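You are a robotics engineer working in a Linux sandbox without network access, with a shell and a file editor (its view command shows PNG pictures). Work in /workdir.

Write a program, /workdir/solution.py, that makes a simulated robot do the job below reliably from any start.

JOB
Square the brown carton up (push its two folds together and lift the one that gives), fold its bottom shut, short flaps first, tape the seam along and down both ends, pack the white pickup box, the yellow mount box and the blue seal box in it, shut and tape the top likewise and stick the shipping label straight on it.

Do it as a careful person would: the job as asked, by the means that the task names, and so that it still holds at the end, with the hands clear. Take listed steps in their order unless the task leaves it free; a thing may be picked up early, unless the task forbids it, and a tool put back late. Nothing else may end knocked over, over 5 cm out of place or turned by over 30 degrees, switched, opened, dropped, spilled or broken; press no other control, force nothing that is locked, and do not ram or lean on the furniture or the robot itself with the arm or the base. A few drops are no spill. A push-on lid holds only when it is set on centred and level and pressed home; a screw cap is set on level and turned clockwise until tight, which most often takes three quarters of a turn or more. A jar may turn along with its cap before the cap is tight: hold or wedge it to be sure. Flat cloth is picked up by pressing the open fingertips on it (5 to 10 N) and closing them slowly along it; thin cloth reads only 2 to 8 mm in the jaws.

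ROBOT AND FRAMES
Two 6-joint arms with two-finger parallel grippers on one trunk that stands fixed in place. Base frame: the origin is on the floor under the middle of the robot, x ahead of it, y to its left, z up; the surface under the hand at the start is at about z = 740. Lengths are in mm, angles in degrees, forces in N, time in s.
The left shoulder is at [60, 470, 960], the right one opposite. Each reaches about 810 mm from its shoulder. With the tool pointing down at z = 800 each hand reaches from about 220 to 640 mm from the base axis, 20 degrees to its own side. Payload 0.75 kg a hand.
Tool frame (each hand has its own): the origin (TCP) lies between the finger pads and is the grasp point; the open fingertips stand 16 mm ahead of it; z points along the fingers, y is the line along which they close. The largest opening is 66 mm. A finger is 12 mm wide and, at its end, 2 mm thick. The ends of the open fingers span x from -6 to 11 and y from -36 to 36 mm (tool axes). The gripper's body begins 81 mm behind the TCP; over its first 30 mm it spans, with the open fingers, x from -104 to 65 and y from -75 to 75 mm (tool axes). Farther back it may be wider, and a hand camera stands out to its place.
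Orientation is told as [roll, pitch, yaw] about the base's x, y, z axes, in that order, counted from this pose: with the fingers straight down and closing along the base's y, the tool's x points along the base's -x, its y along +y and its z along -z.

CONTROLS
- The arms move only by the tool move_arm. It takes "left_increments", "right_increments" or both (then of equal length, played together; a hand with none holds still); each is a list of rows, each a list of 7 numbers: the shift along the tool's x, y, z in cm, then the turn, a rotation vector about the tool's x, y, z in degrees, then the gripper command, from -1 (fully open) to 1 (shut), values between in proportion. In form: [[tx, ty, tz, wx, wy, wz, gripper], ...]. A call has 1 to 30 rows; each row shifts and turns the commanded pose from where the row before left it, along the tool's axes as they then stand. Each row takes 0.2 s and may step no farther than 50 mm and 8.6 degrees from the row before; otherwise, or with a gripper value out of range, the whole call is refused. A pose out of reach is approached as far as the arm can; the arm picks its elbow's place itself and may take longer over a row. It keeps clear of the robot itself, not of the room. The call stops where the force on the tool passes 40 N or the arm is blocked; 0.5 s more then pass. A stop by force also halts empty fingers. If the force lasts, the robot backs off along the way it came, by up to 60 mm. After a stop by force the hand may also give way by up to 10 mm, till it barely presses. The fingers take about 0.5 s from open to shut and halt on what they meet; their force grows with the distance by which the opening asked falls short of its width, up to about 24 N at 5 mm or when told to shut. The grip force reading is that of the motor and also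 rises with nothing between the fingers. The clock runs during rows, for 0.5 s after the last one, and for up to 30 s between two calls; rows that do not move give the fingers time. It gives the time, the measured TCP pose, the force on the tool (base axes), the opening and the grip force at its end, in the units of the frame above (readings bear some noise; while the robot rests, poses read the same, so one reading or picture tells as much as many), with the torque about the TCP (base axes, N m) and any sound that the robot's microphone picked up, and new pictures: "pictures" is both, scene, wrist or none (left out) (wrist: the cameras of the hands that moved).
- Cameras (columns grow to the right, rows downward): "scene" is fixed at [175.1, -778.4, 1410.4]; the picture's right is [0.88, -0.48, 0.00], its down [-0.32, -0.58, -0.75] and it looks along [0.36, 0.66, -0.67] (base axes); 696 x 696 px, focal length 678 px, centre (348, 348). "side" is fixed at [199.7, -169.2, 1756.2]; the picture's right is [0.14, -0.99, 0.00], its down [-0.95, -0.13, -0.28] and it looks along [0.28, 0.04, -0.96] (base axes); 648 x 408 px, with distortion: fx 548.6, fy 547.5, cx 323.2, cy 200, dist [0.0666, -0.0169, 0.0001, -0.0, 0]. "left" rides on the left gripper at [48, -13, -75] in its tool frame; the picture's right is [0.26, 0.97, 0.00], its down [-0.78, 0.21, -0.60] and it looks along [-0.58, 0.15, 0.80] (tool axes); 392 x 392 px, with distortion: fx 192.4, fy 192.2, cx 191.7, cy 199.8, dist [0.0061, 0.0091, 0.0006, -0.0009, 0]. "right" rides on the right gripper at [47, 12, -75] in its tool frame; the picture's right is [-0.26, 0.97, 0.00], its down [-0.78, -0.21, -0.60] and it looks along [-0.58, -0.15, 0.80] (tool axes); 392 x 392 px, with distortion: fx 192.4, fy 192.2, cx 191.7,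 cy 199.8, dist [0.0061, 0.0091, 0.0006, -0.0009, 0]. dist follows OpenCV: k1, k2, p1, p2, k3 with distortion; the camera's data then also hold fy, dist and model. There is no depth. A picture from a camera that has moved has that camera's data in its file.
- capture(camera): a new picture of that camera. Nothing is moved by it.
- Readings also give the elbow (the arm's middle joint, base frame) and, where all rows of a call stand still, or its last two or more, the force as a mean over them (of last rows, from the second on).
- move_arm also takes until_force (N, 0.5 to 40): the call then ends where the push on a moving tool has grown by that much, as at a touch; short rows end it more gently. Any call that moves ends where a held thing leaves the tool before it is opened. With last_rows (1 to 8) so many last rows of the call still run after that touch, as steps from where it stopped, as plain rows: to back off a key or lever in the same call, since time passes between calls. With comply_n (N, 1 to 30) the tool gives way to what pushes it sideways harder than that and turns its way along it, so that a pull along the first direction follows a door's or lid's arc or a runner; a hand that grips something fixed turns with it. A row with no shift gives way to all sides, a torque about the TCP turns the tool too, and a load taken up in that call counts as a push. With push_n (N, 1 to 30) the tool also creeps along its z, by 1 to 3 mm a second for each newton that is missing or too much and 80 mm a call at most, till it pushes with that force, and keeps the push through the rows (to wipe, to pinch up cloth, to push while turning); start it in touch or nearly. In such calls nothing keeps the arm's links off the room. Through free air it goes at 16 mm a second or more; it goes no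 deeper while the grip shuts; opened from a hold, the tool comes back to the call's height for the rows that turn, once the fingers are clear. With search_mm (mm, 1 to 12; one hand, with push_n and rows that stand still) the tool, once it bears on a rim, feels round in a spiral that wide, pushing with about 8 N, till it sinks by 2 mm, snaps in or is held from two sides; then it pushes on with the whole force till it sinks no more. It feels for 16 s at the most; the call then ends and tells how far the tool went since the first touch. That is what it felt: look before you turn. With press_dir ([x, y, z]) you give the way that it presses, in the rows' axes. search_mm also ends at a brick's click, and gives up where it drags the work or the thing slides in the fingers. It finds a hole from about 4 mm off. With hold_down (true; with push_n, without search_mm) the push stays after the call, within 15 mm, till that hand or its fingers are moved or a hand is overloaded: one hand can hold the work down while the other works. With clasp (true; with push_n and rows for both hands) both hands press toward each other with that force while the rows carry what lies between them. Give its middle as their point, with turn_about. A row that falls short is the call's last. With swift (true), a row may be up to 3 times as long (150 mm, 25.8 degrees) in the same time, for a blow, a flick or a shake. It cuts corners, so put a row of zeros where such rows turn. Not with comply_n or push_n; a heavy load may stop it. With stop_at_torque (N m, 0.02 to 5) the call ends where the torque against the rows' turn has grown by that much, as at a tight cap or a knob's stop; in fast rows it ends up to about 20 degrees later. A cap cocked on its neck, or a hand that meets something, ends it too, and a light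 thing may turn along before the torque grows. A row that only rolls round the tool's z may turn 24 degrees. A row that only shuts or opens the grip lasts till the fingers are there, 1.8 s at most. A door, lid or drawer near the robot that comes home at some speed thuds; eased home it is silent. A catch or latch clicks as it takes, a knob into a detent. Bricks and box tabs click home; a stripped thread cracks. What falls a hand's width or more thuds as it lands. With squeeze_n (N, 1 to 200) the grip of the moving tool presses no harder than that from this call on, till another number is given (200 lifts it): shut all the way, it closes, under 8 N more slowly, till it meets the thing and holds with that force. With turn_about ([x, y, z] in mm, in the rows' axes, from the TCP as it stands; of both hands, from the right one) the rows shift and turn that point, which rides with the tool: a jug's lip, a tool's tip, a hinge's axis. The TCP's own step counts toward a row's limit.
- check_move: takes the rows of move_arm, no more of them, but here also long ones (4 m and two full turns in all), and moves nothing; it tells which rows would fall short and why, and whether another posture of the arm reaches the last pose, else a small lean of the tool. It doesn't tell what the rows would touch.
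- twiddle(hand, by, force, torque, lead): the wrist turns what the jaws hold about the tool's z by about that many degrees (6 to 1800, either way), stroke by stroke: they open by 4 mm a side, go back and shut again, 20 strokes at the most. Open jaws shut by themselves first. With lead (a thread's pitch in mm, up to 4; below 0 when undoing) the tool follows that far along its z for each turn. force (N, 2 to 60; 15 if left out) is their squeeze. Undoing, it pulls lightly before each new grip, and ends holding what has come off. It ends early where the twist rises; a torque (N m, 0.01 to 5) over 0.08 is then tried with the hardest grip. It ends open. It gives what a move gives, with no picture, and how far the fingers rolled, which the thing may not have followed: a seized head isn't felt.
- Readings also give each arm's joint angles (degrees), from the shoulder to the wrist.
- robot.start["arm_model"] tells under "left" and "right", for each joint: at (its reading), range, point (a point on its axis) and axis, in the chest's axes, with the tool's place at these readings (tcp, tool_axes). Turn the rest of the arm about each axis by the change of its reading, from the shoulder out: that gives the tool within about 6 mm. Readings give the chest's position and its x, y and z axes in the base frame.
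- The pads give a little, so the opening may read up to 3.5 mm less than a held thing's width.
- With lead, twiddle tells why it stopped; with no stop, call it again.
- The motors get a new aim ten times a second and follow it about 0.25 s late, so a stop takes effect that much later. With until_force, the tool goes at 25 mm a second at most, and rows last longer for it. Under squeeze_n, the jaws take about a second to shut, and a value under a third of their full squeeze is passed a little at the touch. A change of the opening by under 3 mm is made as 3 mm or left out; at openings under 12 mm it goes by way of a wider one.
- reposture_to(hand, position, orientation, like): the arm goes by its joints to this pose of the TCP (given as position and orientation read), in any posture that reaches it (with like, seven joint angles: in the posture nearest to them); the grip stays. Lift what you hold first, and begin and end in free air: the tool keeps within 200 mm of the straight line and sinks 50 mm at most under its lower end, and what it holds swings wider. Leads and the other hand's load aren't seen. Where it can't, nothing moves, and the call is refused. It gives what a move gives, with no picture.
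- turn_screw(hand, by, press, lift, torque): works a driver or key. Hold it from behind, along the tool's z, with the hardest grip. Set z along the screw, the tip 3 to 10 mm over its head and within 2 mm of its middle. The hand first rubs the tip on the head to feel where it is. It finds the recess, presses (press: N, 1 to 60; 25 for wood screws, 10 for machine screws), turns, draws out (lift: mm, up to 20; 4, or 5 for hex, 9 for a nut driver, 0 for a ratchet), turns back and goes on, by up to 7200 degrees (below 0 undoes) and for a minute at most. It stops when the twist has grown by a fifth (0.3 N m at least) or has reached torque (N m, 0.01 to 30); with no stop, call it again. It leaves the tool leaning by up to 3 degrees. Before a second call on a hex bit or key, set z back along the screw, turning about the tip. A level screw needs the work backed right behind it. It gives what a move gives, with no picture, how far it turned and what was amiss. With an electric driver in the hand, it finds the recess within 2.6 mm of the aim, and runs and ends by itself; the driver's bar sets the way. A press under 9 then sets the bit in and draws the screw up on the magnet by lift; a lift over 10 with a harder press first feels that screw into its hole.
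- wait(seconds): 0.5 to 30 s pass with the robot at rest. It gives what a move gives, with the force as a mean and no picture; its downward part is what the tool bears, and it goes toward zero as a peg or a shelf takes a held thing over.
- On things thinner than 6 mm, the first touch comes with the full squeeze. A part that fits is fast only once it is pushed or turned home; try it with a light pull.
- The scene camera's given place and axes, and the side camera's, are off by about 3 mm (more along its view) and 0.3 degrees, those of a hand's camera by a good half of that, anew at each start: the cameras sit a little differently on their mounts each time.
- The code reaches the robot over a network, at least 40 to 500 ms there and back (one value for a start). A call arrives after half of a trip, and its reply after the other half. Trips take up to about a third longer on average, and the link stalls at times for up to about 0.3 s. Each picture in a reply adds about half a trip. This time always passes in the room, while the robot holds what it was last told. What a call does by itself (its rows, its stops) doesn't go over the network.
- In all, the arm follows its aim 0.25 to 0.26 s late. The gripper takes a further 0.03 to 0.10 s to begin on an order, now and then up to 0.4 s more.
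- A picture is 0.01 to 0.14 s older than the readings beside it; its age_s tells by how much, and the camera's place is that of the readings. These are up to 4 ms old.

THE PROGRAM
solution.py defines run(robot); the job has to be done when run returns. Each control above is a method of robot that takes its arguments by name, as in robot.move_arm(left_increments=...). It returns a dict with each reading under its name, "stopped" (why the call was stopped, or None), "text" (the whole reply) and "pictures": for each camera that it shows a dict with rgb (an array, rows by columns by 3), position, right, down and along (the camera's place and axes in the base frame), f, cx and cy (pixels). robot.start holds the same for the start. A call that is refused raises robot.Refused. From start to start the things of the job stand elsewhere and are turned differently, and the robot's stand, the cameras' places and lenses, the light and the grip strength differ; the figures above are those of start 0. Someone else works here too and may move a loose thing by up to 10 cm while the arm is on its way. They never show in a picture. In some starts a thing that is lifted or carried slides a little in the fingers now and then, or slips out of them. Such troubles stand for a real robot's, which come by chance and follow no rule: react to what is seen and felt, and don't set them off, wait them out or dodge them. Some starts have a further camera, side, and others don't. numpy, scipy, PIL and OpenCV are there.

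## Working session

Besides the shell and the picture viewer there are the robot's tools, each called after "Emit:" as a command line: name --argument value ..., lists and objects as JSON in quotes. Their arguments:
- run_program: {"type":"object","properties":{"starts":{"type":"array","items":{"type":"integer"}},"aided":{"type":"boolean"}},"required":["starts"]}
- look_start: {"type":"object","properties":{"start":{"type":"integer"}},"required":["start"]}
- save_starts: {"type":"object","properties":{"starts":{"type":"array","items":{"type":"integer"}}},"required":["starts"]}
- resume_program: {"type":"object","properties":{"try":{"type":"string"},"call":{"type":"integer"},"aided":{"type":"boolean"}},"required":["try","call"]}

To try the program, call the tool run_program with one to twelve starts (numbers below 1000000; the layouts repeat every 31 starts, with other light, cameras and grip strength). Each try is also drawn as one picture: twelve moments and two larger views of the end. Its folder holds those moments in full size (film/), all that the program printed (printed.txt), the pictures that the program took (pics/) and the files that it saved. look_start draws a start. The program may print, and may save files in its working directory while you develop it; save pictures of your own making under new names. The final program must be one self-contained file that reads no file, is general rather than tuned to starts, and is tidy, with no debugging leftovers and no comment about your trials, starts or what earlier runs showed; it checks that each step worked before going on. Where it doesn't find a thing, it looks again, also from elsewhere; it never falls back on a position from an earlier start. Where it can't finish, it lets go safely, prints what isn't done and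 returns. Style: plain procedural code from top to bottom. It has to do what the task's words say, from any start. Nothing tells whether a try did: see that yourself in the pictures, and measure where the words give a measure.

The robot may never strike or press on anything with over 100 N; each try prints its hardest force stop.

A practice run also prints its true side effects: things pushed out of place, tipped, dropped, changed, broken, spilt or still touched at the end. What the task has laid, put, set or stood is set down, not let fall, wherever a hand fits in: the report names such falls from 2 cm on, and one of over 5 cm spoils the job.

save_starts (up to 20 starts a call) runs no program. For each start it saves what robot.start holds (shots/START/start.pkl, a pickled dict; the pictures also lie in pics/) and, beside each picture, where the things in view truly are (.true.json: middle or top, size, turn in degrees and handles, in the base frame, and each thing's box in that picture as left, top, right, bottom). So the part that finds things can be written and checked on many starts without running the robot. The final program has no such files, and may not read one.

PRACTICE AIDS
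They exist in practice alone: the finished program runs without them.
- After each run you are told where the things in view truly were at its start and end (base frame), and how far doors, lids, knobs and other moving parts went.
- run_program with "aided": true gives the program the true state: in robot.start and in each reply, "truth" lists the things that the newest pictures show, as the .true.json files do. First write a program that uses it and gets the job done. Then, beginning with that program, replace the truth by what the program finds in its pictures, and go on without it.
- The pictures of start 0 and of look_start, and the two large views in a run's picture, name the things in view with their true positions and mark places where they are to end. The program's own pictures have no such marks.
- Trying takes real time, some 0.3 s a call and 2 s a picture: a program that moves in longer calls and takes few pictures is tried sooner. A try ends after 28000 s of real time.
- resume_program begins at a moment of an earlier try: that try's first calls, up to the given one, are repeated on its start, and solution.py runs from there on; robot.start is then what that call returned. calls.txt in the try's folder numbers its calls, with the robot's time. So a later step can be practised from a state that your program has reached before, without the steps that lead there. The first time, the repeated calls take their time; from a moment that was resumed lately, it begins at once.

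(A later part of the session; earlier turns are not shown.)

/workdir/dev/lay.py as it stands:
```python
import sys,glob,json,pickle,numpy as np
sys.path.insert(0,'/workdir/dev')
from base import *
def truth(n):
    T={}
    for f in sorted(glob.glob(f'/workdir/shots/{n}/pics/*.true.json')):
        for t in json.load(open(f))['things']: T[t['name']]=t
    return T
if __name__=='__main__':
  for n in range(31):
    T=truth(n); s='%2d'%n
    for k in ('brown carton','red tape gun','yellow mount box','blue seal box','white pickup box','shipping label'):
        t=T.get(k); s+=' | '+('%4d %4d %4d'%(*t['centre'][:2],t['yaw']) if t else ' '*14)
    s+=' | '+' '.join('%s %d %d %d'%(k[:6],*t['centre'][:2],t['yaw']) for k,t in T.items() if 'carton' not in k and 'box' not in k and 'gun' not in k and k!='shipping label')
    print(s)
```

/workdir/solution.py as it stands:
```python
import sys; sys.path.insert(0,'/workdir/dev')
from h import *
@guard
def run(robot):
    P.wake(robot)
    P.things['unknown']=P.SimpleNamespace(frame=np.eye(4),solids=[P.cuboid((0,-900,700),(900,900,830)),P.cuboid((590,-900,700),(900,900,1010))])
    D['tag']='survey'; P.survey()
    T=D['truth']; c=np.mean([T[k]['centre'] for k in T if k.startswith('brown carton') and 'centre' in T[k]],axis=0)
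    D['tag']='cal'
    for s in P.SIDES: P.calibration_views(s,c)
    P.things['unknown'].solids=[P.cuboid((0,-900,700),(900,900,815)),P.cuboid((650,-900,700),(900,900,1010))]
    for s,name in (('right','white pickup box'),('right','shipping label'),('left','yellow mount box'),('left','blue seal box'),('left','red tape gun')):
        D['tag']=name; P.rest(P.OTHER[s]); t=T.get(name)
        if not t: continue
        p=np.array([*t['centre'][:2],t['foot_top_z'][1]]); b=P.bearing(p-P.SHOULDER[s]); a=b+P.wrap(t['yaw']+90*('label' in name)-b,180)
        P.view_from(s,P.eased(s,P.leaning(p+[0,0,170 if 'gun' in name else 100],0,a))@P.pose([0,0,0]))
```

```bash
cd /workdir; cat dev/mv.py dev/kt.py
```

```text
from col import *
S={}
LOG=[]
OFFS={5:([0.1,0.03,0.2,-0.35,0.07,-2.0],[-1.37,0.07,0.1,4.68,-0.15,-1.75]),10:([-1.33,-0.75,1.25,2.5,1.45,-0.4],[-0.24,-0.42,0.74,2.34,-1.99,0.89])}
try: START=int(os.getcwd().split('start')[-1].split('_')[0])
except ValueError: START=10
OFF={s:np.array(o) for s,o in zip(SIDES,OFFS.get(START%31,OFFS[10]))}
def note(r):
    for s in SIDES:
        if s+'_position' in r:
            S['Tr',s]=read_pose(r,s); q=ik(s,S['Tr',s],q6(r,s)); q=q6(r,s) if q is None or np.abs(q-q6(r,s)).max()>1.5 else q
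            S['q',s]=q+OFF[s]; S['T',s]=fk(s,S['q',s]); S['F',s]=np.array(r[s+'_force']); S['M',s]=np.array(r[s+'_torque']); S['open',s]=r[s+'_opening']
    if r.get('truth'): S['truth']={t['name']:t for t in r['truth']}
    if 'clock' in r: S['clock']=r['clock']
    return r
def init(robot,grip=None):
    S['robot']=robot; note(robot.start)
    if any(('T',s) not in S for s in SIDES): note(robot.wait(seconds=0.5))
    for s in SIDES:
        resync(s); S['grip',s]=-1.0 if S['open',s]>62 else 1.0
    if S.get('resume'):
        import glob
        L=pickle.load(open(sorted(glob.glob(f"/workdir/runs/{S['resume']}*"))[-1]+'/log.pkl','rb')); t=robot.start.get('clock',S['clock']-0.5)
        LOG.extend(l for l in L if l['r']['clock']<=t+0.4); l=LOG[-1]
        if not l['r']['stopped']:
            for s in SIDES:
                S["raw",s]=l["cmd"][s].copy(); S['qc',s]=ik(s,S['raw',s],S['q',s])+OFF[s]; S['cmd',s]=fk(s,S['qc',s])
        for s in SIDES: S['grip',s]=l.get('grip',{}).get(s,S['grip',s])
def resync(s):
    S['cmd',s]=S['T',s].copy(); S['qc',s]=S['q',s].copy(); S['raw',s]=S['Tr',s].copy()
def path(A,ways,step,turn):
    out=[]
    for B in ways:
        n=max(1,int(np.ceil(max(np.linalg.norm(B[:3,3]-A[:3,3])/step,np.linalg.norm(rotvec(A[:3,:3].T@B[:3,:3]))/turn))))
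        out+=[blend(A,B,(i+1)/n) for i in range(n)]; A=B
    return out
class Halt(Exception): pass
def move(left=None,right=None,gl=None,gr=None,step=30,turn=7,hold=0,ok=False,**kw):
    goals={'left':left,'right':right}; g={'left':gl,'right':gr}; P={}
    for s in SIDES:
        if g[s] is not None: S['grip',s]=g[s]
        if goals[s] is not None or g[s] is not None:
            w=goals[s] if goals[s] is not None else [S['cmd',s]]
            if isinstance(w,np.ndarray): w=[w]
            P[s]=path(S['cmd',s],w,step,turn)
    n=max(len(p) for p in P.values())+hold
    for s in P: P[s]=P[s]+[P[s][-1]]*(n-len(P[s]))
    for i in range(0,n,30):
        args={}
        for s in P:
            rows=[]
            for B in P[s][i:i+30]:
                q=ik(s,B,S['qc',s])
                if q is None or margin(q-OFF[s])<0: raise RuntimeError(f'{s} cannot reach {np.round(B[:3,3])} {q}')
                S['qc',s]=q; raw=fk(s,q-OFF[s]); D=inv(S['raw',s])@raw; S['raw',s]=raw; rows.append([*(D[:3,3]/10),*rotvec(D[:3,:3]),S['grip',s]]); S['cmd',s]=B
            args[s+'_increments']=[[float(x) for x in r] for r in rows]
        k=dict(kw)
        if i+30<n: k.pop('pictures',None)
        r=note(S['robot'].move_arm(**args,**k))
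        LOG.append({'cmd':{s:S['raw',s].copy() for s in SIDES},'grip':{s:S['grip',s] for s in SIDES},'r':{k:v for k,v in r.items() if k!='pictures'}})
        for key in r:
            if 'out of reach' in key: r['stopped']=LOG[-1]['r']['stopped']=key[:5]+str(r[key])
        if r['stopped']:
            print('STOP',r['stopped'][:110])
            for s in P: resync(s)
            if 'held thing' in r['stopped'] and S.get('again',0)<4 and not ok:
                S['again']=S.get('again',0)+1
                r=move(**{s:P[s][-1] for s in P},step=step,turn=turn,**kw); S['again']=0; return r
            if not ok and 'until_force' not in kw: raise Halt()
            break
    return r
def snap(cam):
    r=note(S['robot'].capture(camera=cam)); return r['pictures'][cam]
def wait(t): return note(S['robot'].wait(seconds=t))
def show(tag=''):
    print(tag,'t=%.1f'%S['clock'],*[f"{s[0]} p={np.round(S['T',s][:3,3])} e={np.round(S['cmd',s][:3,3]-S['T',s][:3,3])} F={np.round(S['F',s])} o={S['open',s]}" for s in SIDES])
def carton(tag=''):
    t=S.get('truth',{}); c=t.get('brown carton',{})
    print(tag,'carton',c.get('centre'),c.get('yaw'),c.get('tilt'),' '.join(n[13]+n.split()[3][0].upper()+'=%.1f'%v['now'] for n,v in sorted(t.items(),key=lambda x:x[0].split()[::-1]) if 'now' in v and (abs(v['now'])>0.4 and 'wall' not in n or 'left wall' in n or 'right wall' in n)),'back',t.get('brown carton back wall',{}).get('centre'))
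def save_log(): pickle.dump(LOG,open('log.pkl','wb'))
def tool(side,p,tilt=0,az=None,roll=0):
    """tool leaning by tilt from straight down toward azimuth az (default: away from the shoulder), then rolled"""
    p=np.asarray(p,float)
    if az is None: d=p-SH[side]; az=np.degrees(np.arctan2(d[1],d[0]))
    return pose(p,rz(az)@ry(-tilt)@DOWN@rz(roll))

def joint_ways(side,T,q=None):
    q0=S['qc',side]
    if q is None: q=ik(side,T)
    if q is None: raise RuntimeError(f'{side} cannot reach {np.round(T[:3,3])}')
    n=int(np.abs(q-q0).max()/5)+1
    return [fk(side,q0+(q-q0)*(i+1)/n) for i in range(n)]
def jmove(left=None,right=None,**kw):
    a={s:joint_ways(s,T) for s,T in (('left',left),('right',right)) if T is not None}
    return move(**a,step=45,turn=8,**kw)
def settle(n=2,tol=1.5,**goals):
    for k in range(n):
        a={}
        for s,T in goals.items():
            if np.linalg.norm(T[:3,3]-S['T',s][:3,3])>tol:
                a[s]=fk(s,S['qc',s]+ik(s,T,S['q',s])-S['q',s])
        if a: move(**a)
def goto(left=None,right=None,**kw):
    move(left=left,right=right,**kw)
    settle(**{s:(T if isinstance(T,np.ndarray) else T[-1]) for s,T in (('left',left),('right',right)) if T is not None})
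def shifted(T,d): return pose(T[:3,3]+d,T[:3,:3])
def print(*a):
    with open('log.txt','a') as f: f.write(' '.join(str(x) for x in a)+'\n')
def tip(side,p,tilt=0,az=None,roll=0,at=(0,0,16)):
    T=tool(side,p,tilt,az,roll); return shifted(T,-T[:3,:3]@np.array(at,float))

def guard(f):
    def run(robot):
        init(robot)
        try: f(robot)
        except Halt: show('halt'); snap('scene')
        except Exception:
            import traceback,sys; tb=traceback.extract_tb(sys.exc_info()[2]); print('ERROR',[(f.name,f.lineno) for f in tb[1:]],repr(sys.exc_info()[1]))
        save_log()
    return run
def lookat(side,eye,target,roll_dir):
    """tool pose whose camera is at eye and looks at target; the fingers' side of the picture leans toward roll_dir"""
    m=1 if side=='left' else -1; eye=np.array(eye,float)
    al=unit([-.58,.15*m,.8]); dn=unit(np.array([-1.,0,0])-al*(-al[0])); Rc=np.column_stack([np.cross(dn,al),dn,al])
    a=unit(np.array(target,float)-eye); d=np.array(roll_dir,float); d=unit(d-a*(d@a)); R=np.column_stack([np.cross(d,a),d,a])@Rc.T
    return pose(eye-R@[48,-13*m,-75],R)
def calib_pics(c,n=8,seed=1):
    rng=np.random.default_rng(seed); home=np.array([10,-10,90,0,90,10.])
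    move(right=joint_ways('right',None,home),step=45,turn=8)
    for side in SIDES:
        C=[]
        while len(C)<n:
            p=np.array([rng.uniform(c[0]-130,c[0]+20),c[1]-SG[side]*rng.uniform(-60,200),rng.uniform(900,1060)])
            tilt=rng.uniform(0,60); d=p-SH[side]; az=np.degrees(np.arctan2(d[1],d[0]))+rng.uniform(-50,50)
            T=tool(side,p,tilt,az,rng.uniform(-170,170)); q=ik(side,T)
            if margin(q)<10 or q[2]<25 or q[4]<20 or p[0]<280: continue
            camp=T[:3,3]+T[:3,:3]@[48,0,-75]; al=T[:3,:3]@[-.42,.12*-SG[side],.9]
            if unit(c-camp)@al<np.cos(np.radians(25)) or np.linalg.norm(c-camp)<230: continue
            C.append(q)
        for q in sorted(C,key=lambda q:q[5]):
            r=move(**{side:joint_ways(side,None,q)},step=45,turn=8,pictures='wrist'); LOG[-1]['pic']=r['pictures'][side]; LOG[-1]['side']=side
        move(**{side:joint_ways(side,None,home)},step=45,turn=8)
def place(p,z,y,at=(3.5,0,16)):
    R=axes(z,y); return pose(np.array(p,float)-R@np.array(at,float),R)
def tipat(side,at=(3.5,0,16)): return (S['T',side]@[*at,1])[:3]

KJ=np.array([70,230,350,55,200,10.])
def loaded(side,T,F,at=(3.5,0,16)):
    """command that holds the tool at T while it pushes with F at the point at"""
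    q=ik(side,T,S['qc',side]); F=np.array(F,float); M=np.cross(T[:3,:3]@np.array(at,float)/1000,F)
    return fk(side,q+np.degrees(jac(side,q).T@np.r_[F,M]/KJ))
BIAS=np.array([-2.,3.4,0])
def flat_frame():
    snap('scene'); t=S['truth']
    a=np.array(t['brown carton left wall']['pivot']); b=np.array(t['brown carton back wall']['pivot']); u=unit((b-a)*[1,1,0])
    p=a-150*u*np.cos(np.radians(t['brown carton left wall']['now']))+BIAS; p[2]=740; yaw=np.degrees(np.arctan2(u[1],u[0]))
    return pose(p,rz(yaw)),yaw

def park(side,name,to):
    t=S['truth'][name]; p=np.array(t['centre'])+BIAS; a=t['yaw']
    d=p-SH[side]; az=np.degrees(np.arctan2(d[1],d[0])); a=az+(a-az+90)%180-90
    B=lambda p,z:pose([p[0],p[1],z],rz(a)@DOWN); g='g'+side[0]
    jmove(**{side:B(p,850),g:-1}); goto(**{side:B(p,805)}); move(**{side:B(p,756)},step=10); move(**{g:1},hold=3,squeeze_n=12)
    move(**{side:[B(p,860),B(to,860)]}); move(**{side:B(to,756)},step=15); move(**{g:-1},hold=2,squeeze_n=200); move(**{side:B(to,870)})
np.set_printoptions(suppress=True,precision=1)

def hand_pts(side,T=None):
    return apply(S['T',side] if T is None else T,np.vstack([BODY,fingers(S['open',side])]))
def view(side,eye,target,solids=(),pic=True,joint=True):
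    """put that hand's camera at eye, looking at target, with the roll that has most room"""
    best=None; eye=np.array(eye,float); target=np.array(target,float)
    for a in range(-180,180,15):
        T=lookat(side,eye,target,rotm(unit(target-eye)*a)@[0,0,-1.]); q=ik(side,T)
        if margin(q)<5: continue
        c=clear(T,66,[PLATFORM,TOP,*solids]); sc=min(c,25)-np.abs(q-S['qc',side]).sum()/20
        if c>8 and (best is None or sc>best[0]): best=(sc,T)
    if best is None: print('no view',eye); return
    r=travel(side,best[1],solids)
    if pic: return snap(side)

def room(side,qa,qb,solids):
    """least clearance on the straight joint path"""
    other='left' if side=='right' else 'right'; n=int(np.abs(qb-qa).max()/6)+2; c=999
    for t in np.linspace(0,1,n)[1:]:
        q=qa+(qb-qa)*t; T=fk(side,q); P=np.vstack([BODY,fingers(S['open',side])])
        if side=='left' and S.get('gun') is not None: P=np.vstack([P,apply(S['gun'],GUNPTS)])
        Q={side:q,other:S['q',other]}; c=min(c,gap(apply(T,P),[PLATFORM,TOP,*solids]),gap(limb(side,q)[:16],solids)-30,arms_gap(fk('left',Q['left']),fk('right',Q['right']),S['open','left'],S['open','right'],Q['left'],Q['right'],S.get('gun')))
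    return c
def travel(side,T,solids,need=18,**kw):
    q0=S['qc',side]; q1=ik(side,T); A=S['cmd',side]; best=None
    need=min(need,room(side,q1,q1,solids)-2)
    def ups(T,q):
        back=unit((SH[side]-T[:3,3])*[1,1,0]); out=[]
        for d in ([0,0,60],[0,0,130],back*90+[0,0,90],back*200+[0,0,130]):
            r=ik(side,shifted(T,d),q)
            if margin(r)>2: out.append([r])
        return [[]]+out
    for w in sorted(([q0,*a,*b,q1] for a in ups(A,q0) for b in ups(T,q1)),key=lambda w:sum(np.abs(b-a).max() for a,b in zip(w,w[1:]))):
        c=min(room(side,a,b,solids) for a,b in zip(w,w[1:]))
        if best is None or c>best[0]: best=(c,w)
        if c>=need: break
    if best[0]<min(need,8): print('travel: tight',round(best[0]))
    ways=[]
    for a,b in zip(best[1],best[1][1:]):
        n=int(np.abs(b-a).max()/5)+1; ways+=[fk(side,a+(b-a)*(i+1)/n) for i in range(n)]
    return move(**{side:ways},step=45,turn=8,**kw)
def box_of(G,h=0): return solid(G[:3,3]+[0,0,-88+h/2],(228,158,184+h),G[:3,:3])
from gun import *
Z=np.array([0,0,1.])
def carton_truth(cam='scene'):
    """frame at the tube's centre: x=u, y=v (to the top flaps), z=w (front to back wall)"""
    snap(cam); t=S['truth']; th=np.radians(next((t['brown carton %s wall'%n]['now'] for n in ('left','right') if 'brown carton %s wall'%n in t),S.get('theta',85))); S['theta']=np.degrees(th)
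    e=np.array([np.cos(th),0,np.sin(th)]); n=np.array([-e[2],0,e[0]]); X=np.array([1.,0,0]); Y=np.array([0,1.,0])
    mid={'front':-75*e-1.75*Z,'back':75*e+1.75*Z,'left':-110*X+1.75*n,'right':110*X-1.75*n}; A=[];B=[]
    for k,m in mid.items():
        w=t.get('brown carton' if k=='front' else f'brown carton {k} wall')
        if w: A.append(m); B.append(w['centre'])
        for end,s in (('bottom',-1),('top',1)):
            w=t.get(f'brown carton {k} {end} flap')
            if w: A.append(m+s*Y*(47 if k in('left','right') else 50.5)); B.append(w['pivot'])
    A=np.array(A);B=np.array(B,float)+BIAS; R,res=Rot.align_vectors(B-B.mean(0),A-A.mean(0)); R=R.as_matrix()
    K=pose(B.mean(0)-R@A.mean(0),R); print('K',K[:3,3],'u',R[:,0].round(2).tolist(),'v',R[:,1].round(2).tolist(),'res %.1f'%(res/len(A)**.5),'theta %.1f'%S['theta']); return K
def level(K):
    """frame at the carton's centre with x along it (to the robot's right) and z up"""
    u=K[:3,0]*(1 if K[1,0]<0 else -1); return pose(K[:3,3],rz(np.degrees(np.arctan2(u[1],u[0]))))
def clasp_pose(side,F,phi,out,cone=35,up=0):
    """open fingertips on an end wall; F: x along the carton; phi: where the hand stands round that axis (0 = above)"""
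    s=SG[side]; r=rx(phi)@Z; z=-s*np.cos(np.radians(cone))*np.array([1.,0,0])-np.sin(np.radians(cone))*r
    y=np.cross(r,[1.,0,0])*-s
    return F@place([s*(113.5+out),0,up],z,y,at=(-2.5,0,16))
def tip_over(K,sign,h1,to=None,yaw=None,N=10,look=False):
    F=level(K); a=-45*sign
    def P(F,phi,out,N=0): return {s:loaded(s,clasp_pose(s,F,phi,out),-SG[s]*N*F[:3,0],at=(-2.5,0,16)) for s in SIDES}
    jmove(**{s:shifted(T,[0,0,90]) for s,T in P(F,a,45).items()},gl=-1,gr=-1); goto(**P(F,a,22)); show('near')
    move(**P(F,a,0),step=8); move(**P(F,a,0,N),step=5); show('clasp'); carton_truth()
    G=pose(F[:3,3] if to is None else [*to,0],F[:3,:3] if yaw is None else rz(yaw)); G[2,3]=740+h1
    top=740+175
    ways=[P(pose([*F[:2,3],z],F[:3,:3]),a,0,N) for z in np.linspace(F[2,3],top,4)[1:]]
    for t in np.linspace(0,1,16)[1:]:
        M=blend(F,G,t); M[2,3]=top; ways.append(P(M,a+90*sign*t,0,N))
    for i in range(0,18,3 if look else 18):
        move(**{s:[w[s] for w in ways[i:i+(3 if look else 18)]] for s in SIDES},step=15,turn=8); show('turned'); carton_truth()
    move(**P(G,-a,0,N),step=8); show('down'); carton_truth()
    move(**P(G,-a,25),step=6); move(**{s:shifted(T,[0,0,100]) for s,T in P(G,-a,50).items()}); return carton_truth()
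PAD=(3.5,0,10)
def flap_pinch(side,K,tilt,back=0,end=-1,deep=18,theta=None,w=-15):
    """pads on the middle of a short flap; tilt: 90 = tool along the tube"""
    th=np.radians(theta or S['theta']); e=np.array([np.cos(th),0,np.sin(th)]); n=np.array([e[2],0,-e[0]]); t=np.radians(tilt)
    z=-end*np.array([0,1.,0])*np.sin(t)-e*np.cos(t); p=np.array([SG[side]*111.75,end*(122-deep),0])-z*back+e*w
    return K@place(p,z,-n*-end,at=PAD)
HALF={'front':50.5,'back':50.5,'left':47.,'right':47.}
def walls(theta):
    c,s=np.cos(np.radians(theta)),np.sin(np.radians(theta)); d=150*np.array([c,0,s]); a=-(d+[220,0,0])/2; b=a+[220,0,0]
    return {'front':(pose(a),220),'right':(pose(b,ry(-theta)),150),'back':(pose(b+d,ry(180)),220),'left':(pose(a+d,ry(180-theta)),150)}
def carton_solids(K,theta=90,flaps={},skip=()):
    out=[]
    for n,(F,L) in walls(theta).items():
        if n not in skip: out.append((inv(K@F@pose([L/2,0,-1.75])),np.array([L/2,HALF[n],1.75])))
        for end,s in (('B',-1),('T',1)):
            if n+end not in skip: out.append((inv(K@F@pose([0,s*HALF[n],0],rx(s*flaps.get(n+end,0)))@pose([L/2,s*37.5,-1.75])),np.array([L/2-3,37.5,1.75])))
    return out
def face(K):
    """frame on the upper opening at the long flaps' hinges: x along the seam to the robot's right, z up"""
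    F=level(K); F[2,3]+=50.5; return F
def short_tip(side,F,a,r=55,tilt=None,off=0):
    s=SG[side]; t=np.radians(40-15*min(a,90)/90 if tilt is None else tilt); a=np.radians(a)
    p=np.array([s*110,0,-3.5])+r*np.array([-s*np.sin(a),0,np.cos(a)])+(4.5+off)*np.array([s*np.cos(a),0,np.sin(a)])
    return F@place(p,[-s*np.sin(t),0,-np.cos(t)],[-1,0,0])
def long_point(sy,x,a,r=58,off=0):
    a=np.radians(a); return np.array([x,sy*75,0])+r*np.array([0,-sy*np.sin(a),np.cos(a)])+(4.5+off)*np.array([0,sy*np.cos(a),np.sin(a)])
def upper(side,T,opening,skip=14):
    P=np.vstack([BODY,fingers(opening)]); return apply(T,P[P[:,2]<16-skip])
def arm_pts(side,q):
    T,p,a=chain(side,q); return np.linspace(p[2],p[3],10)
def orient(side,tips,solids,opening=0,pref=None,at=(3.5,0,16),tilts=range(0,75,10),skip=14,others=None,cap=12):
    """one orientation for all tip places; solids: one list per place"""
    best=[]
    for tilt in tilts:
        for az in (range(0,360,20) if tilt else [0]):
            for roll in range(0,360,30):
                R=rz(az)@ry(-tilt)@DOWN@rz(roll); Ts=[pose(p-R@at,R) for p in tips]; qs=[]
                for T in Ts:
                    q=ik(side,T,qs[-1] if qs else None); qs.append(q)
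                    if margin(q)<8 or abs(q[4])<12: break
                else:
                    c=min(gap(upper(side,T,opening,skip),[*s,PLATFORM]) for T,s in zip(Ts,solids))
                    best.append((min(c,cap)+min(min(map(margin,qs)),30)/10+(pref(R) if pref else 0),c,tilt,az,roll,R))
    best.sort(key=lambda b:-b[0]); print(side,'orient',np.round(best[0][:5],1)); return best[0][5]
def hands_gap(A,B,oa=0,ob=0):
    from scipy.spatial import cKDTree
    return cKDTree(apply(A,np.vstack([BODY,fingers(oa)]))).query(apply(B,np.vstack([BODY,fingers(ob)])))[0].min()
def straddle(a,rho,yi,o,r=50,tilt=45,off=0,yaw=0,s=1,sy=1):
    """in the face frame: inner fingertip on the short flap at end s, outer finger outside the long flap on side sy"""
    t=np.radians(tilt); a=np.radians(a); R=rz(yaw*s*sy)@axes([-s*np.sin(t),0,-np.cos(t)],[0,-s,0])@rz(-rho*s*sy)
    p=np.array([s*110,sy*yi,-3.5])+r*np.array([-s*np.sin(a),0,np.cos(a)])+(4.5+off)*np.array([s*np.cos(a),0,np.sin(a)])
    return pose(p-R@[7,s*sy*(o/2+1),16],R)
def seam(K):
    """frame on the upper opening: x along the seam away from the robot's right, y to its left"""
    F=face(K); return F if F[0,0]+F[1,0]>0 else F@pose([0,0,0],rz(180))
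def fork(G,x,y,z,rel=55,tilt=45): return G@tip('right',(x,y,z),tilt,rel,0,at=(9.5,0,16))
def look(t): show(t); K=carton_truth(); carton(); return K
def seq(W,**k): return move(**{s:[w[s] for w in W] for s in W[0]},**k)
DRY='dry' in os.getcwd()
def clasp(C,c,out=0,N=0,up=0,flip=False,skew=0):
    """open fingertips on both end walls; C: wall centre, x to the left hand; c: the tools lean by c toward C's -z"""
    W={}
    for s in SIDES:
        e=-SG[s]; t=np.radians(c); z=np.array([-e*np.cos(t),0,-np.sin(t)]); at=(3.5-6*np.clip(c/15,-1,1)*(-1 if flip else 1),0,16)
        p=np.array([e*(113.5+out),e*34*np.sign(skew),0])
        T=C@pose(p,rz(skew))@pose(-p)@place([e*(113.5+out),0,up],z,[0,-e*(-1 if flip else 1),0],at=at)
        W[s]=loaded(s,T,-e*N*C[:3,0],at=at) if N else T
    return W
def eased(side,T,room=8):
    """T, leant toward the shoulder about the fingertips as far as the reach needs it"""
    p=apply(T,[0,0,16]); d=unit((p-SH[side])*[1,1,0])
    for a in range(0,60,4):
        E=pose(p,rotm(np.cross(d,[0,0,1.])*a))@pose(-p)@T
        if np.linalg.norm(apply(E,[0,0,-HAND])-SH[side])<605-room: return E
    return T
```

```bash
cd /workdir; for n in 030 031 033 034 039; do echo "#### $n"; cat runs/${n}_*/solution.py; done; python3 dev/lay.py
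```

```text
#### 030
import sys; sys.path.insert(0,'/workdir/dev')
from mv import *
@guard
def run(robot):
    park('left','blue seal box',(290,330))
    jmove(left=tool('left',(330,150,950)),right=tool('right',(330,-420,950)))
    for cfg in [((50,90,(3.5,-2,16),3),(46,0,(9.5,0,16),8.5)),((50,90,(3.5,-2,16),3),(50,90,(3.5,-2,16),3))]:
        C,yaw=flat_frame(); W=lambda u,v,z:(C@[u,v,z,1])[:3]; U=C[:3,0]
        (tl,rl,al,dl),(tr,rr,ar,dr)=cfg; print('CFG',cfg)
        L=lambda u,z:tip('left',W(u-dl,0,z),tl,yaw,rl,at=al)
        R=lambda u,z:tip('right',W(u+dr,0,z),tr,yaw+180,rr,at=ar)
        loc=lambda s,a:np.round((inv(C)@[*tipat(s,a),1])[:3],1)
        jmove(left=L(-15,90),right=R(385,90),gl=1,gr=1)
        goto(left=L(-8,12),right=R(380,12))
        move(left=L(-6,-3),right=R(378,-3),step=4); print('down',loc('left',al),loc('right',ar))
        for F,z in ((4,0),(12,0),(21,0),(21,10),(21,18),(21,26),(21,36)):
            r=move(left=loaded('left',L(0,-2),U*F),right=loaded('right',R(370,z),-U*F),step=6,pictures='scene',ok=True)
            print(F,z,loc('left',al),loc('right',ar),S['F','left'].round(),S['F','right'].round()); carton()
            if r['stopped'] or S['truth'].get('brown carton left wall',{}).get('now',0)>6: break
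        if S['truth'].get('brown carton left wall',{}).get('now',0)>6: break
        move(left=L(-10,5),right=R(380,5),step=10); move(left=L(-15,90),right=R(385,90))
        break
#### 031
import sys; sys.path.insert(0,'/workdir/dev')
from mv import *
S['resume']='030'
@guard
def run(robot):
        yaw=-86.6; C=pose([382.2,2.85,740],rz(yaw)); W=lambda u,v,z:(C@[u,v,z,1])[:3]; U=C[:3,0]
        (tl,rl,al,dl),(tr,rr,ar,dr)=((50,90,(3.5,-2,16),3),(46,0,(9.5,0,16),8.5))
        L=lambda u,z:tip('left',W(u-dl,0,z),tl,yaw,rl,at=al)
        R=lambda u,z:tip('right',W(u+dr,0,z),tr,yaw+180,rr,at=ar)
        loc=lambda s,a:np.round((inv(C)@[*tipat(s,a),1])[:3],1)
        for a,F in ((14,16),(22,11),(32,7),(45,4),(60,3),(75,2),(88,2),(97,2)):
            r=move(left=loaded('left',L(0,-3),U*F),right=loaded('right',R(220+150*np.cos(np.radians(a)),150*np.sin(np.radians(a))-4),-U*F),step=6,pictures='scene',ok=True)
            print(a,loc('left',al),loc('right',ar),S['F','left'].round(),S['F','right'].round()); carton()
        move(right=shifted(S['cmd','right'],U*45),step=5,pictures='scene',ok=True); carton('released')
        wait(5); snap('scene'); carton('5 s')
        wait(20); snap('scene'); carton('25 s')
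#### 033
import sys; sys.path.insert(0,'/workdir/dev')
from mv import *
S['resume']='032'
@guard
def run(robot):
        yaw=-86.6; C=pose([382.2,2.85,740],rz(yaw)); W=lambda u,v,z:(C@[u,v,z,1])[:3]; U=C[:3,0]; Z=np.array([0,0,1.])
        L=lambda u,z:tip('left',W(u-3,0,z),50,yaw,90,at=(3.5,-2,16))
        cu=lambda a:(226+150*np.cos(np.radians(a)),7+150*np.sin(np.radians(a)))
        def R(a,tilt=18,du=-58,dz=0,F=(0,0,0)):
            u,z=cu(a); T=tip('right',W(u+du,0,z+dz),tilt,yaw+180,90); T=shifted(T,-np.sign(T[:3,1]@-U)*T[:3,1]*34)
            return loaded('right',T,F)
        jmove(right=R(38,dz=60,du=-45),gr=-1); move(right=R(38,dz=8,du=-45),step=8,pictures='scene'); carton('fork')
        move(right=[R(a,dz=6,F=-U*3) for a in range(40,91,10)],step=8,pictures='scene'); carton('90')
        move(right=R(92,F=-U*3-Z*10),step=8,pictures='scene'); carton('pressed'); show()
        move(left=[L(-30,15),L(-120,200)],step=20,pictures='scene'); carton('left away'); jmove(left=tool('left',(300,330,1000)))
        for a,t in ((110,18),(130,14),(150,8),(165,3),(178,0)):
            move(right=R(a,t,du=-58+(a-90)*0.2,F=-U*2-Z*8),step=8,pictures='scene'); carton(a)
        wait(1)
        move(right=[R(a,t,du=-40,dz=dz) for a,t,dz in ((165,0,3),(150,0,5),(130,0,8),(110,0,12),(90,0,25))],step=8,pictures='scene'); carton('released')
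        move(right=shifted(S['cmd','right'],[0,-50,60])); wait(5); snap('scene'); carton('5 s')
#### 034
import sys; sys.path.insert(0,'/workdir/dev')
from mv import *
S['resume']='033'
@guard
def run(robot):
        yaw=-86.6; C=pose([382.2,2.85,740],rz(yaw)); W=lambda u,v,z:(C@[u,v,z,1])[:3]; U=C[:3,0]; Z=np.array([0,0,1.])
        cu=lambda a:(226+150*np.cos(np.radians(a)),7+150*np.sin(np.radians(a)))
        def R(a,tilt=18,du=-58,dz=0,F=(0,0,0)):
            u,z=cu(a); T=tip('right',W(u+du,0,z+dz),tilt,yaw+180,90); T=shifted(T,-np.sign(T[:3,1]@-U)*T[:3,1]*34)
            return loaded('right',T,F)
        move(right=[R(a,t,du=-50,dz=dz) for a,t,dz in ((130,14,0),(110,18,4),(90,18,8),(70,18,15),(55,18,25))],step=8,pictures='scene',ok=True); carton('released')
        move(right=shifted(S['cmd','right'],[0,-50,90])); wait(5); snap('scene'); carton('5 s')
        wait(25); snap('scene'); carton('30 s')
#### 039
import sys; sys.path.insert(0,'/workdir/dev')
from kt import *
S['resume']='034'
@guard
def run(robot):
    K=carton_truth(); tl=45
    P=lambda K,back=0,tl=tl:{s:flap_pinch(s,K,tl,back,w=-5,deep=15) for s in SIDES}
    jmove(**{s:shifted(T,[0,0,90]) for s,T in P(K,75).items()},gl=-0.1,gr=-0.1); move(**P(K,75)); goto(**P(K,35)); show('near'); carton_truth(); carton()
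    goto(**P(K),step=12); show('in'); move(gl=1,gr=1,hold=3,squeeze_n=10); show('pinch'); K1=carton_truth(); carton()
    G=pose([375,0,740+125.5],rz(-90)@rx(-90)); E=G@pose([0,125.5,-78.5])
    back=lambda a:E@pose([0,0,0],rx(a))@inv(E)@G
    def at(t):
        M=blend(K,back(25),t); R=M[:3,:3]; p=M[:3,3]; p[2]=740-(R@[0,125.5,-78.5])[2]+min(15,60*t); return pose(p,R)
    W=[P(at(t)) for t in np.linspace(0,1,13)[1:]]
    move(**{s:[w[s] for w in W] for s in SIDES},step=20,turn=8); show('up'); carton_truth(); carton()
    move(**P(back(25)),step=8); show('edge'); carton_truth(); carton()
    move(gl=1,gr=1,hold=2,squeeze_n=3); show('loose'); carton_truth(); carton()
    for a in (16,8,0):
        move(**P(shifted(back(a),[0,0,-4]),0,tl+25-a),step=8); show(a); carton_truth(); carton()
    move(gl=0,gr=0,hold=2,squeeze_n=200); move(**{s:shifted(T,[-10,0,40]) for s,T in P(G,0,tl+40).items()}); carton_truth(); carton()
 0 |  502  -70  -75 |  615  232  -83 |  413  248  -18 |  373  132 -160 |  441 -453  178 |  555 -451  -97 | 
 1 |  434 -104  -70 |  475  234  -98 |  325  210   48 |  310  308  -84 |  380 -488 -118 |  520 -428 -123 | label  541 -442 -123
 2 |  405  -81  -77 |                |  306  227  -35 |  303  104  -80 |  318 -412 -163 |  443 -417  -95 | label  469 -420 -95 leafle 703 -263 -106
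 3 |                |                |  386  313  -56 |  302  142  148 |  340 -482   82 |  460 -442  -90 | 
 4 |                |  394  294  -89 |  249  361 -107 |  251   14 -152 |  287 -346  -19 |  444 -408  -91 | label  470 -408 -91
 5 |                |  524  231  -80 |  383  258  -71 |  341  111 -126 |  364 -401  100 |  490 -450  -90 | 
 6 |                |                |  405  211  155 |  411  115   85 |  442 -482   73 |  613 -426  -96 | 
 7 |                |  524  381  -80 |  371  434   31 |  345  225  -74 |  398 -383  113 |  490 -300  -90 | 
 8 |  443   37  -80 |                |  485  354  -49 |  413  200  -87 |  434 -318 -114 |  607 -313 -113 | 
 9 |  402   -1  -88 |  516  339  -82 |  294  331  106 |  379  214 -120 |  359 -340  -74 |  485 -380  -99 | leafle 675 -55 -94
10 |                |  549  230  -78 |  366  218   34 |  341   96  -35 |  309 -508  -71 |  568 -398  -95 | label  594 -400 -95
11 |  438   26  -88 |  541  344  -75 |  362  305  116 |  354  201 -170 |  414 -323 -148 |  575 -299  -72 | label  600 -291 -72
12 |  417    6 -112 |  497  347  -84 |  343  438  130 |  317  235 -102 |  289 -322  -85 |  571 -317  -68 | leafle 773 8 -97
13 |  394 -102  -60 |                |  320  206  -63 |  336   86 -145 |  357 -459 -115 |  480 -476  -60 | label  502 -463 -60 leafle 759 -278 -80
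14 |  404 -140  -81 |                |  356  218  136 |  317   65   16 |  308 -471  161 |  482 -496 -120 | label  504 -509 -120
15 |                |                |  242  258   99 |  313  110  -77 |  278 -506  -69 |  395 -454  -75 | label  420 -447 -75 leafle 646 -59 -88
16 |                |  556  228  -85 |  398  240  -95 |  364   99 -164 |  391 -503  -72 |  599 -444  -75 | label  624 -437 -75
17 |  421  -64  -65 |                |  380  226 -128 |  306  120  -23 |  322 -371  -96 |  552 -402 -125 | label  574 -417 -125
18 |  345  -29  -75 |                |  346  365 -126 |  357  181  -74 |  321 -395 -105 |  413 -402  -85 | label  438 -400 -85
19 |  469 -138  -92 |                |  388  218  142 |  374   72 -106 |  404 -515  -95 |  555 -466  -88 | label  581 -465 -88
20 |  325  -45  -74 |  456  269  -78 |  245  324   91 |  241  217   30 |  343 -509    0 |  366 -390  -77 | label  391 -384 -77
21 |  449 -217 -179 |  424  231  -80 |  284   25    2 |  277  211   98 |  295 -518  -58 |  390 -450  -90 | label  416 -450 -90
22 |  379  -60  -81 |  518  256  -86 |  357  274  -64 |  370  150  146 |  508 -560  161 |  485 -411  -94 | label  511 -413 -94
23 |                |  514  346  -99 |  351  438  174 |  350  303 -168 |  386 -423  -34 |  605 -334 -111 | 
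24 |                |  454  227  -86 |  286  255   59 |  253  100 -148 |  292 -427 -131 |  494 -435  -95 | label  520 -437 -95
25 |  390 -167  -71 |  550  174  -94 |  321  192   78 |  393   10 -176 |  315 -540  -84 |  543 -460  -91 | label  569 -461 -91
26 |                |  524  331  -80 |  368  284  -10 |  388  191  168 |  380 -408   44 |  490 -350  -90 | label  516 -350 -90
27 |                |                |  317  345  -43 |  335   95 -144 |  347 -466   74 |  555 -363 -101 | label  581 -368 -101
28 |  410 -148  -85 |  469  198  -72 |  300  214  137 |  281   71   -1 |  392 -447  177 |  532 -512 -111 | label  556 -521 -111
29 |                |                |  403  304 -122 |  335   63  -11 |  389 -457  -48 |  492 -496  -90 | 
30 |                |  524  181  -80 |  348  178 -154 |  327   30   56 |  340 -550   18 |  490 -500  -90 | label  516 -500 -90
```

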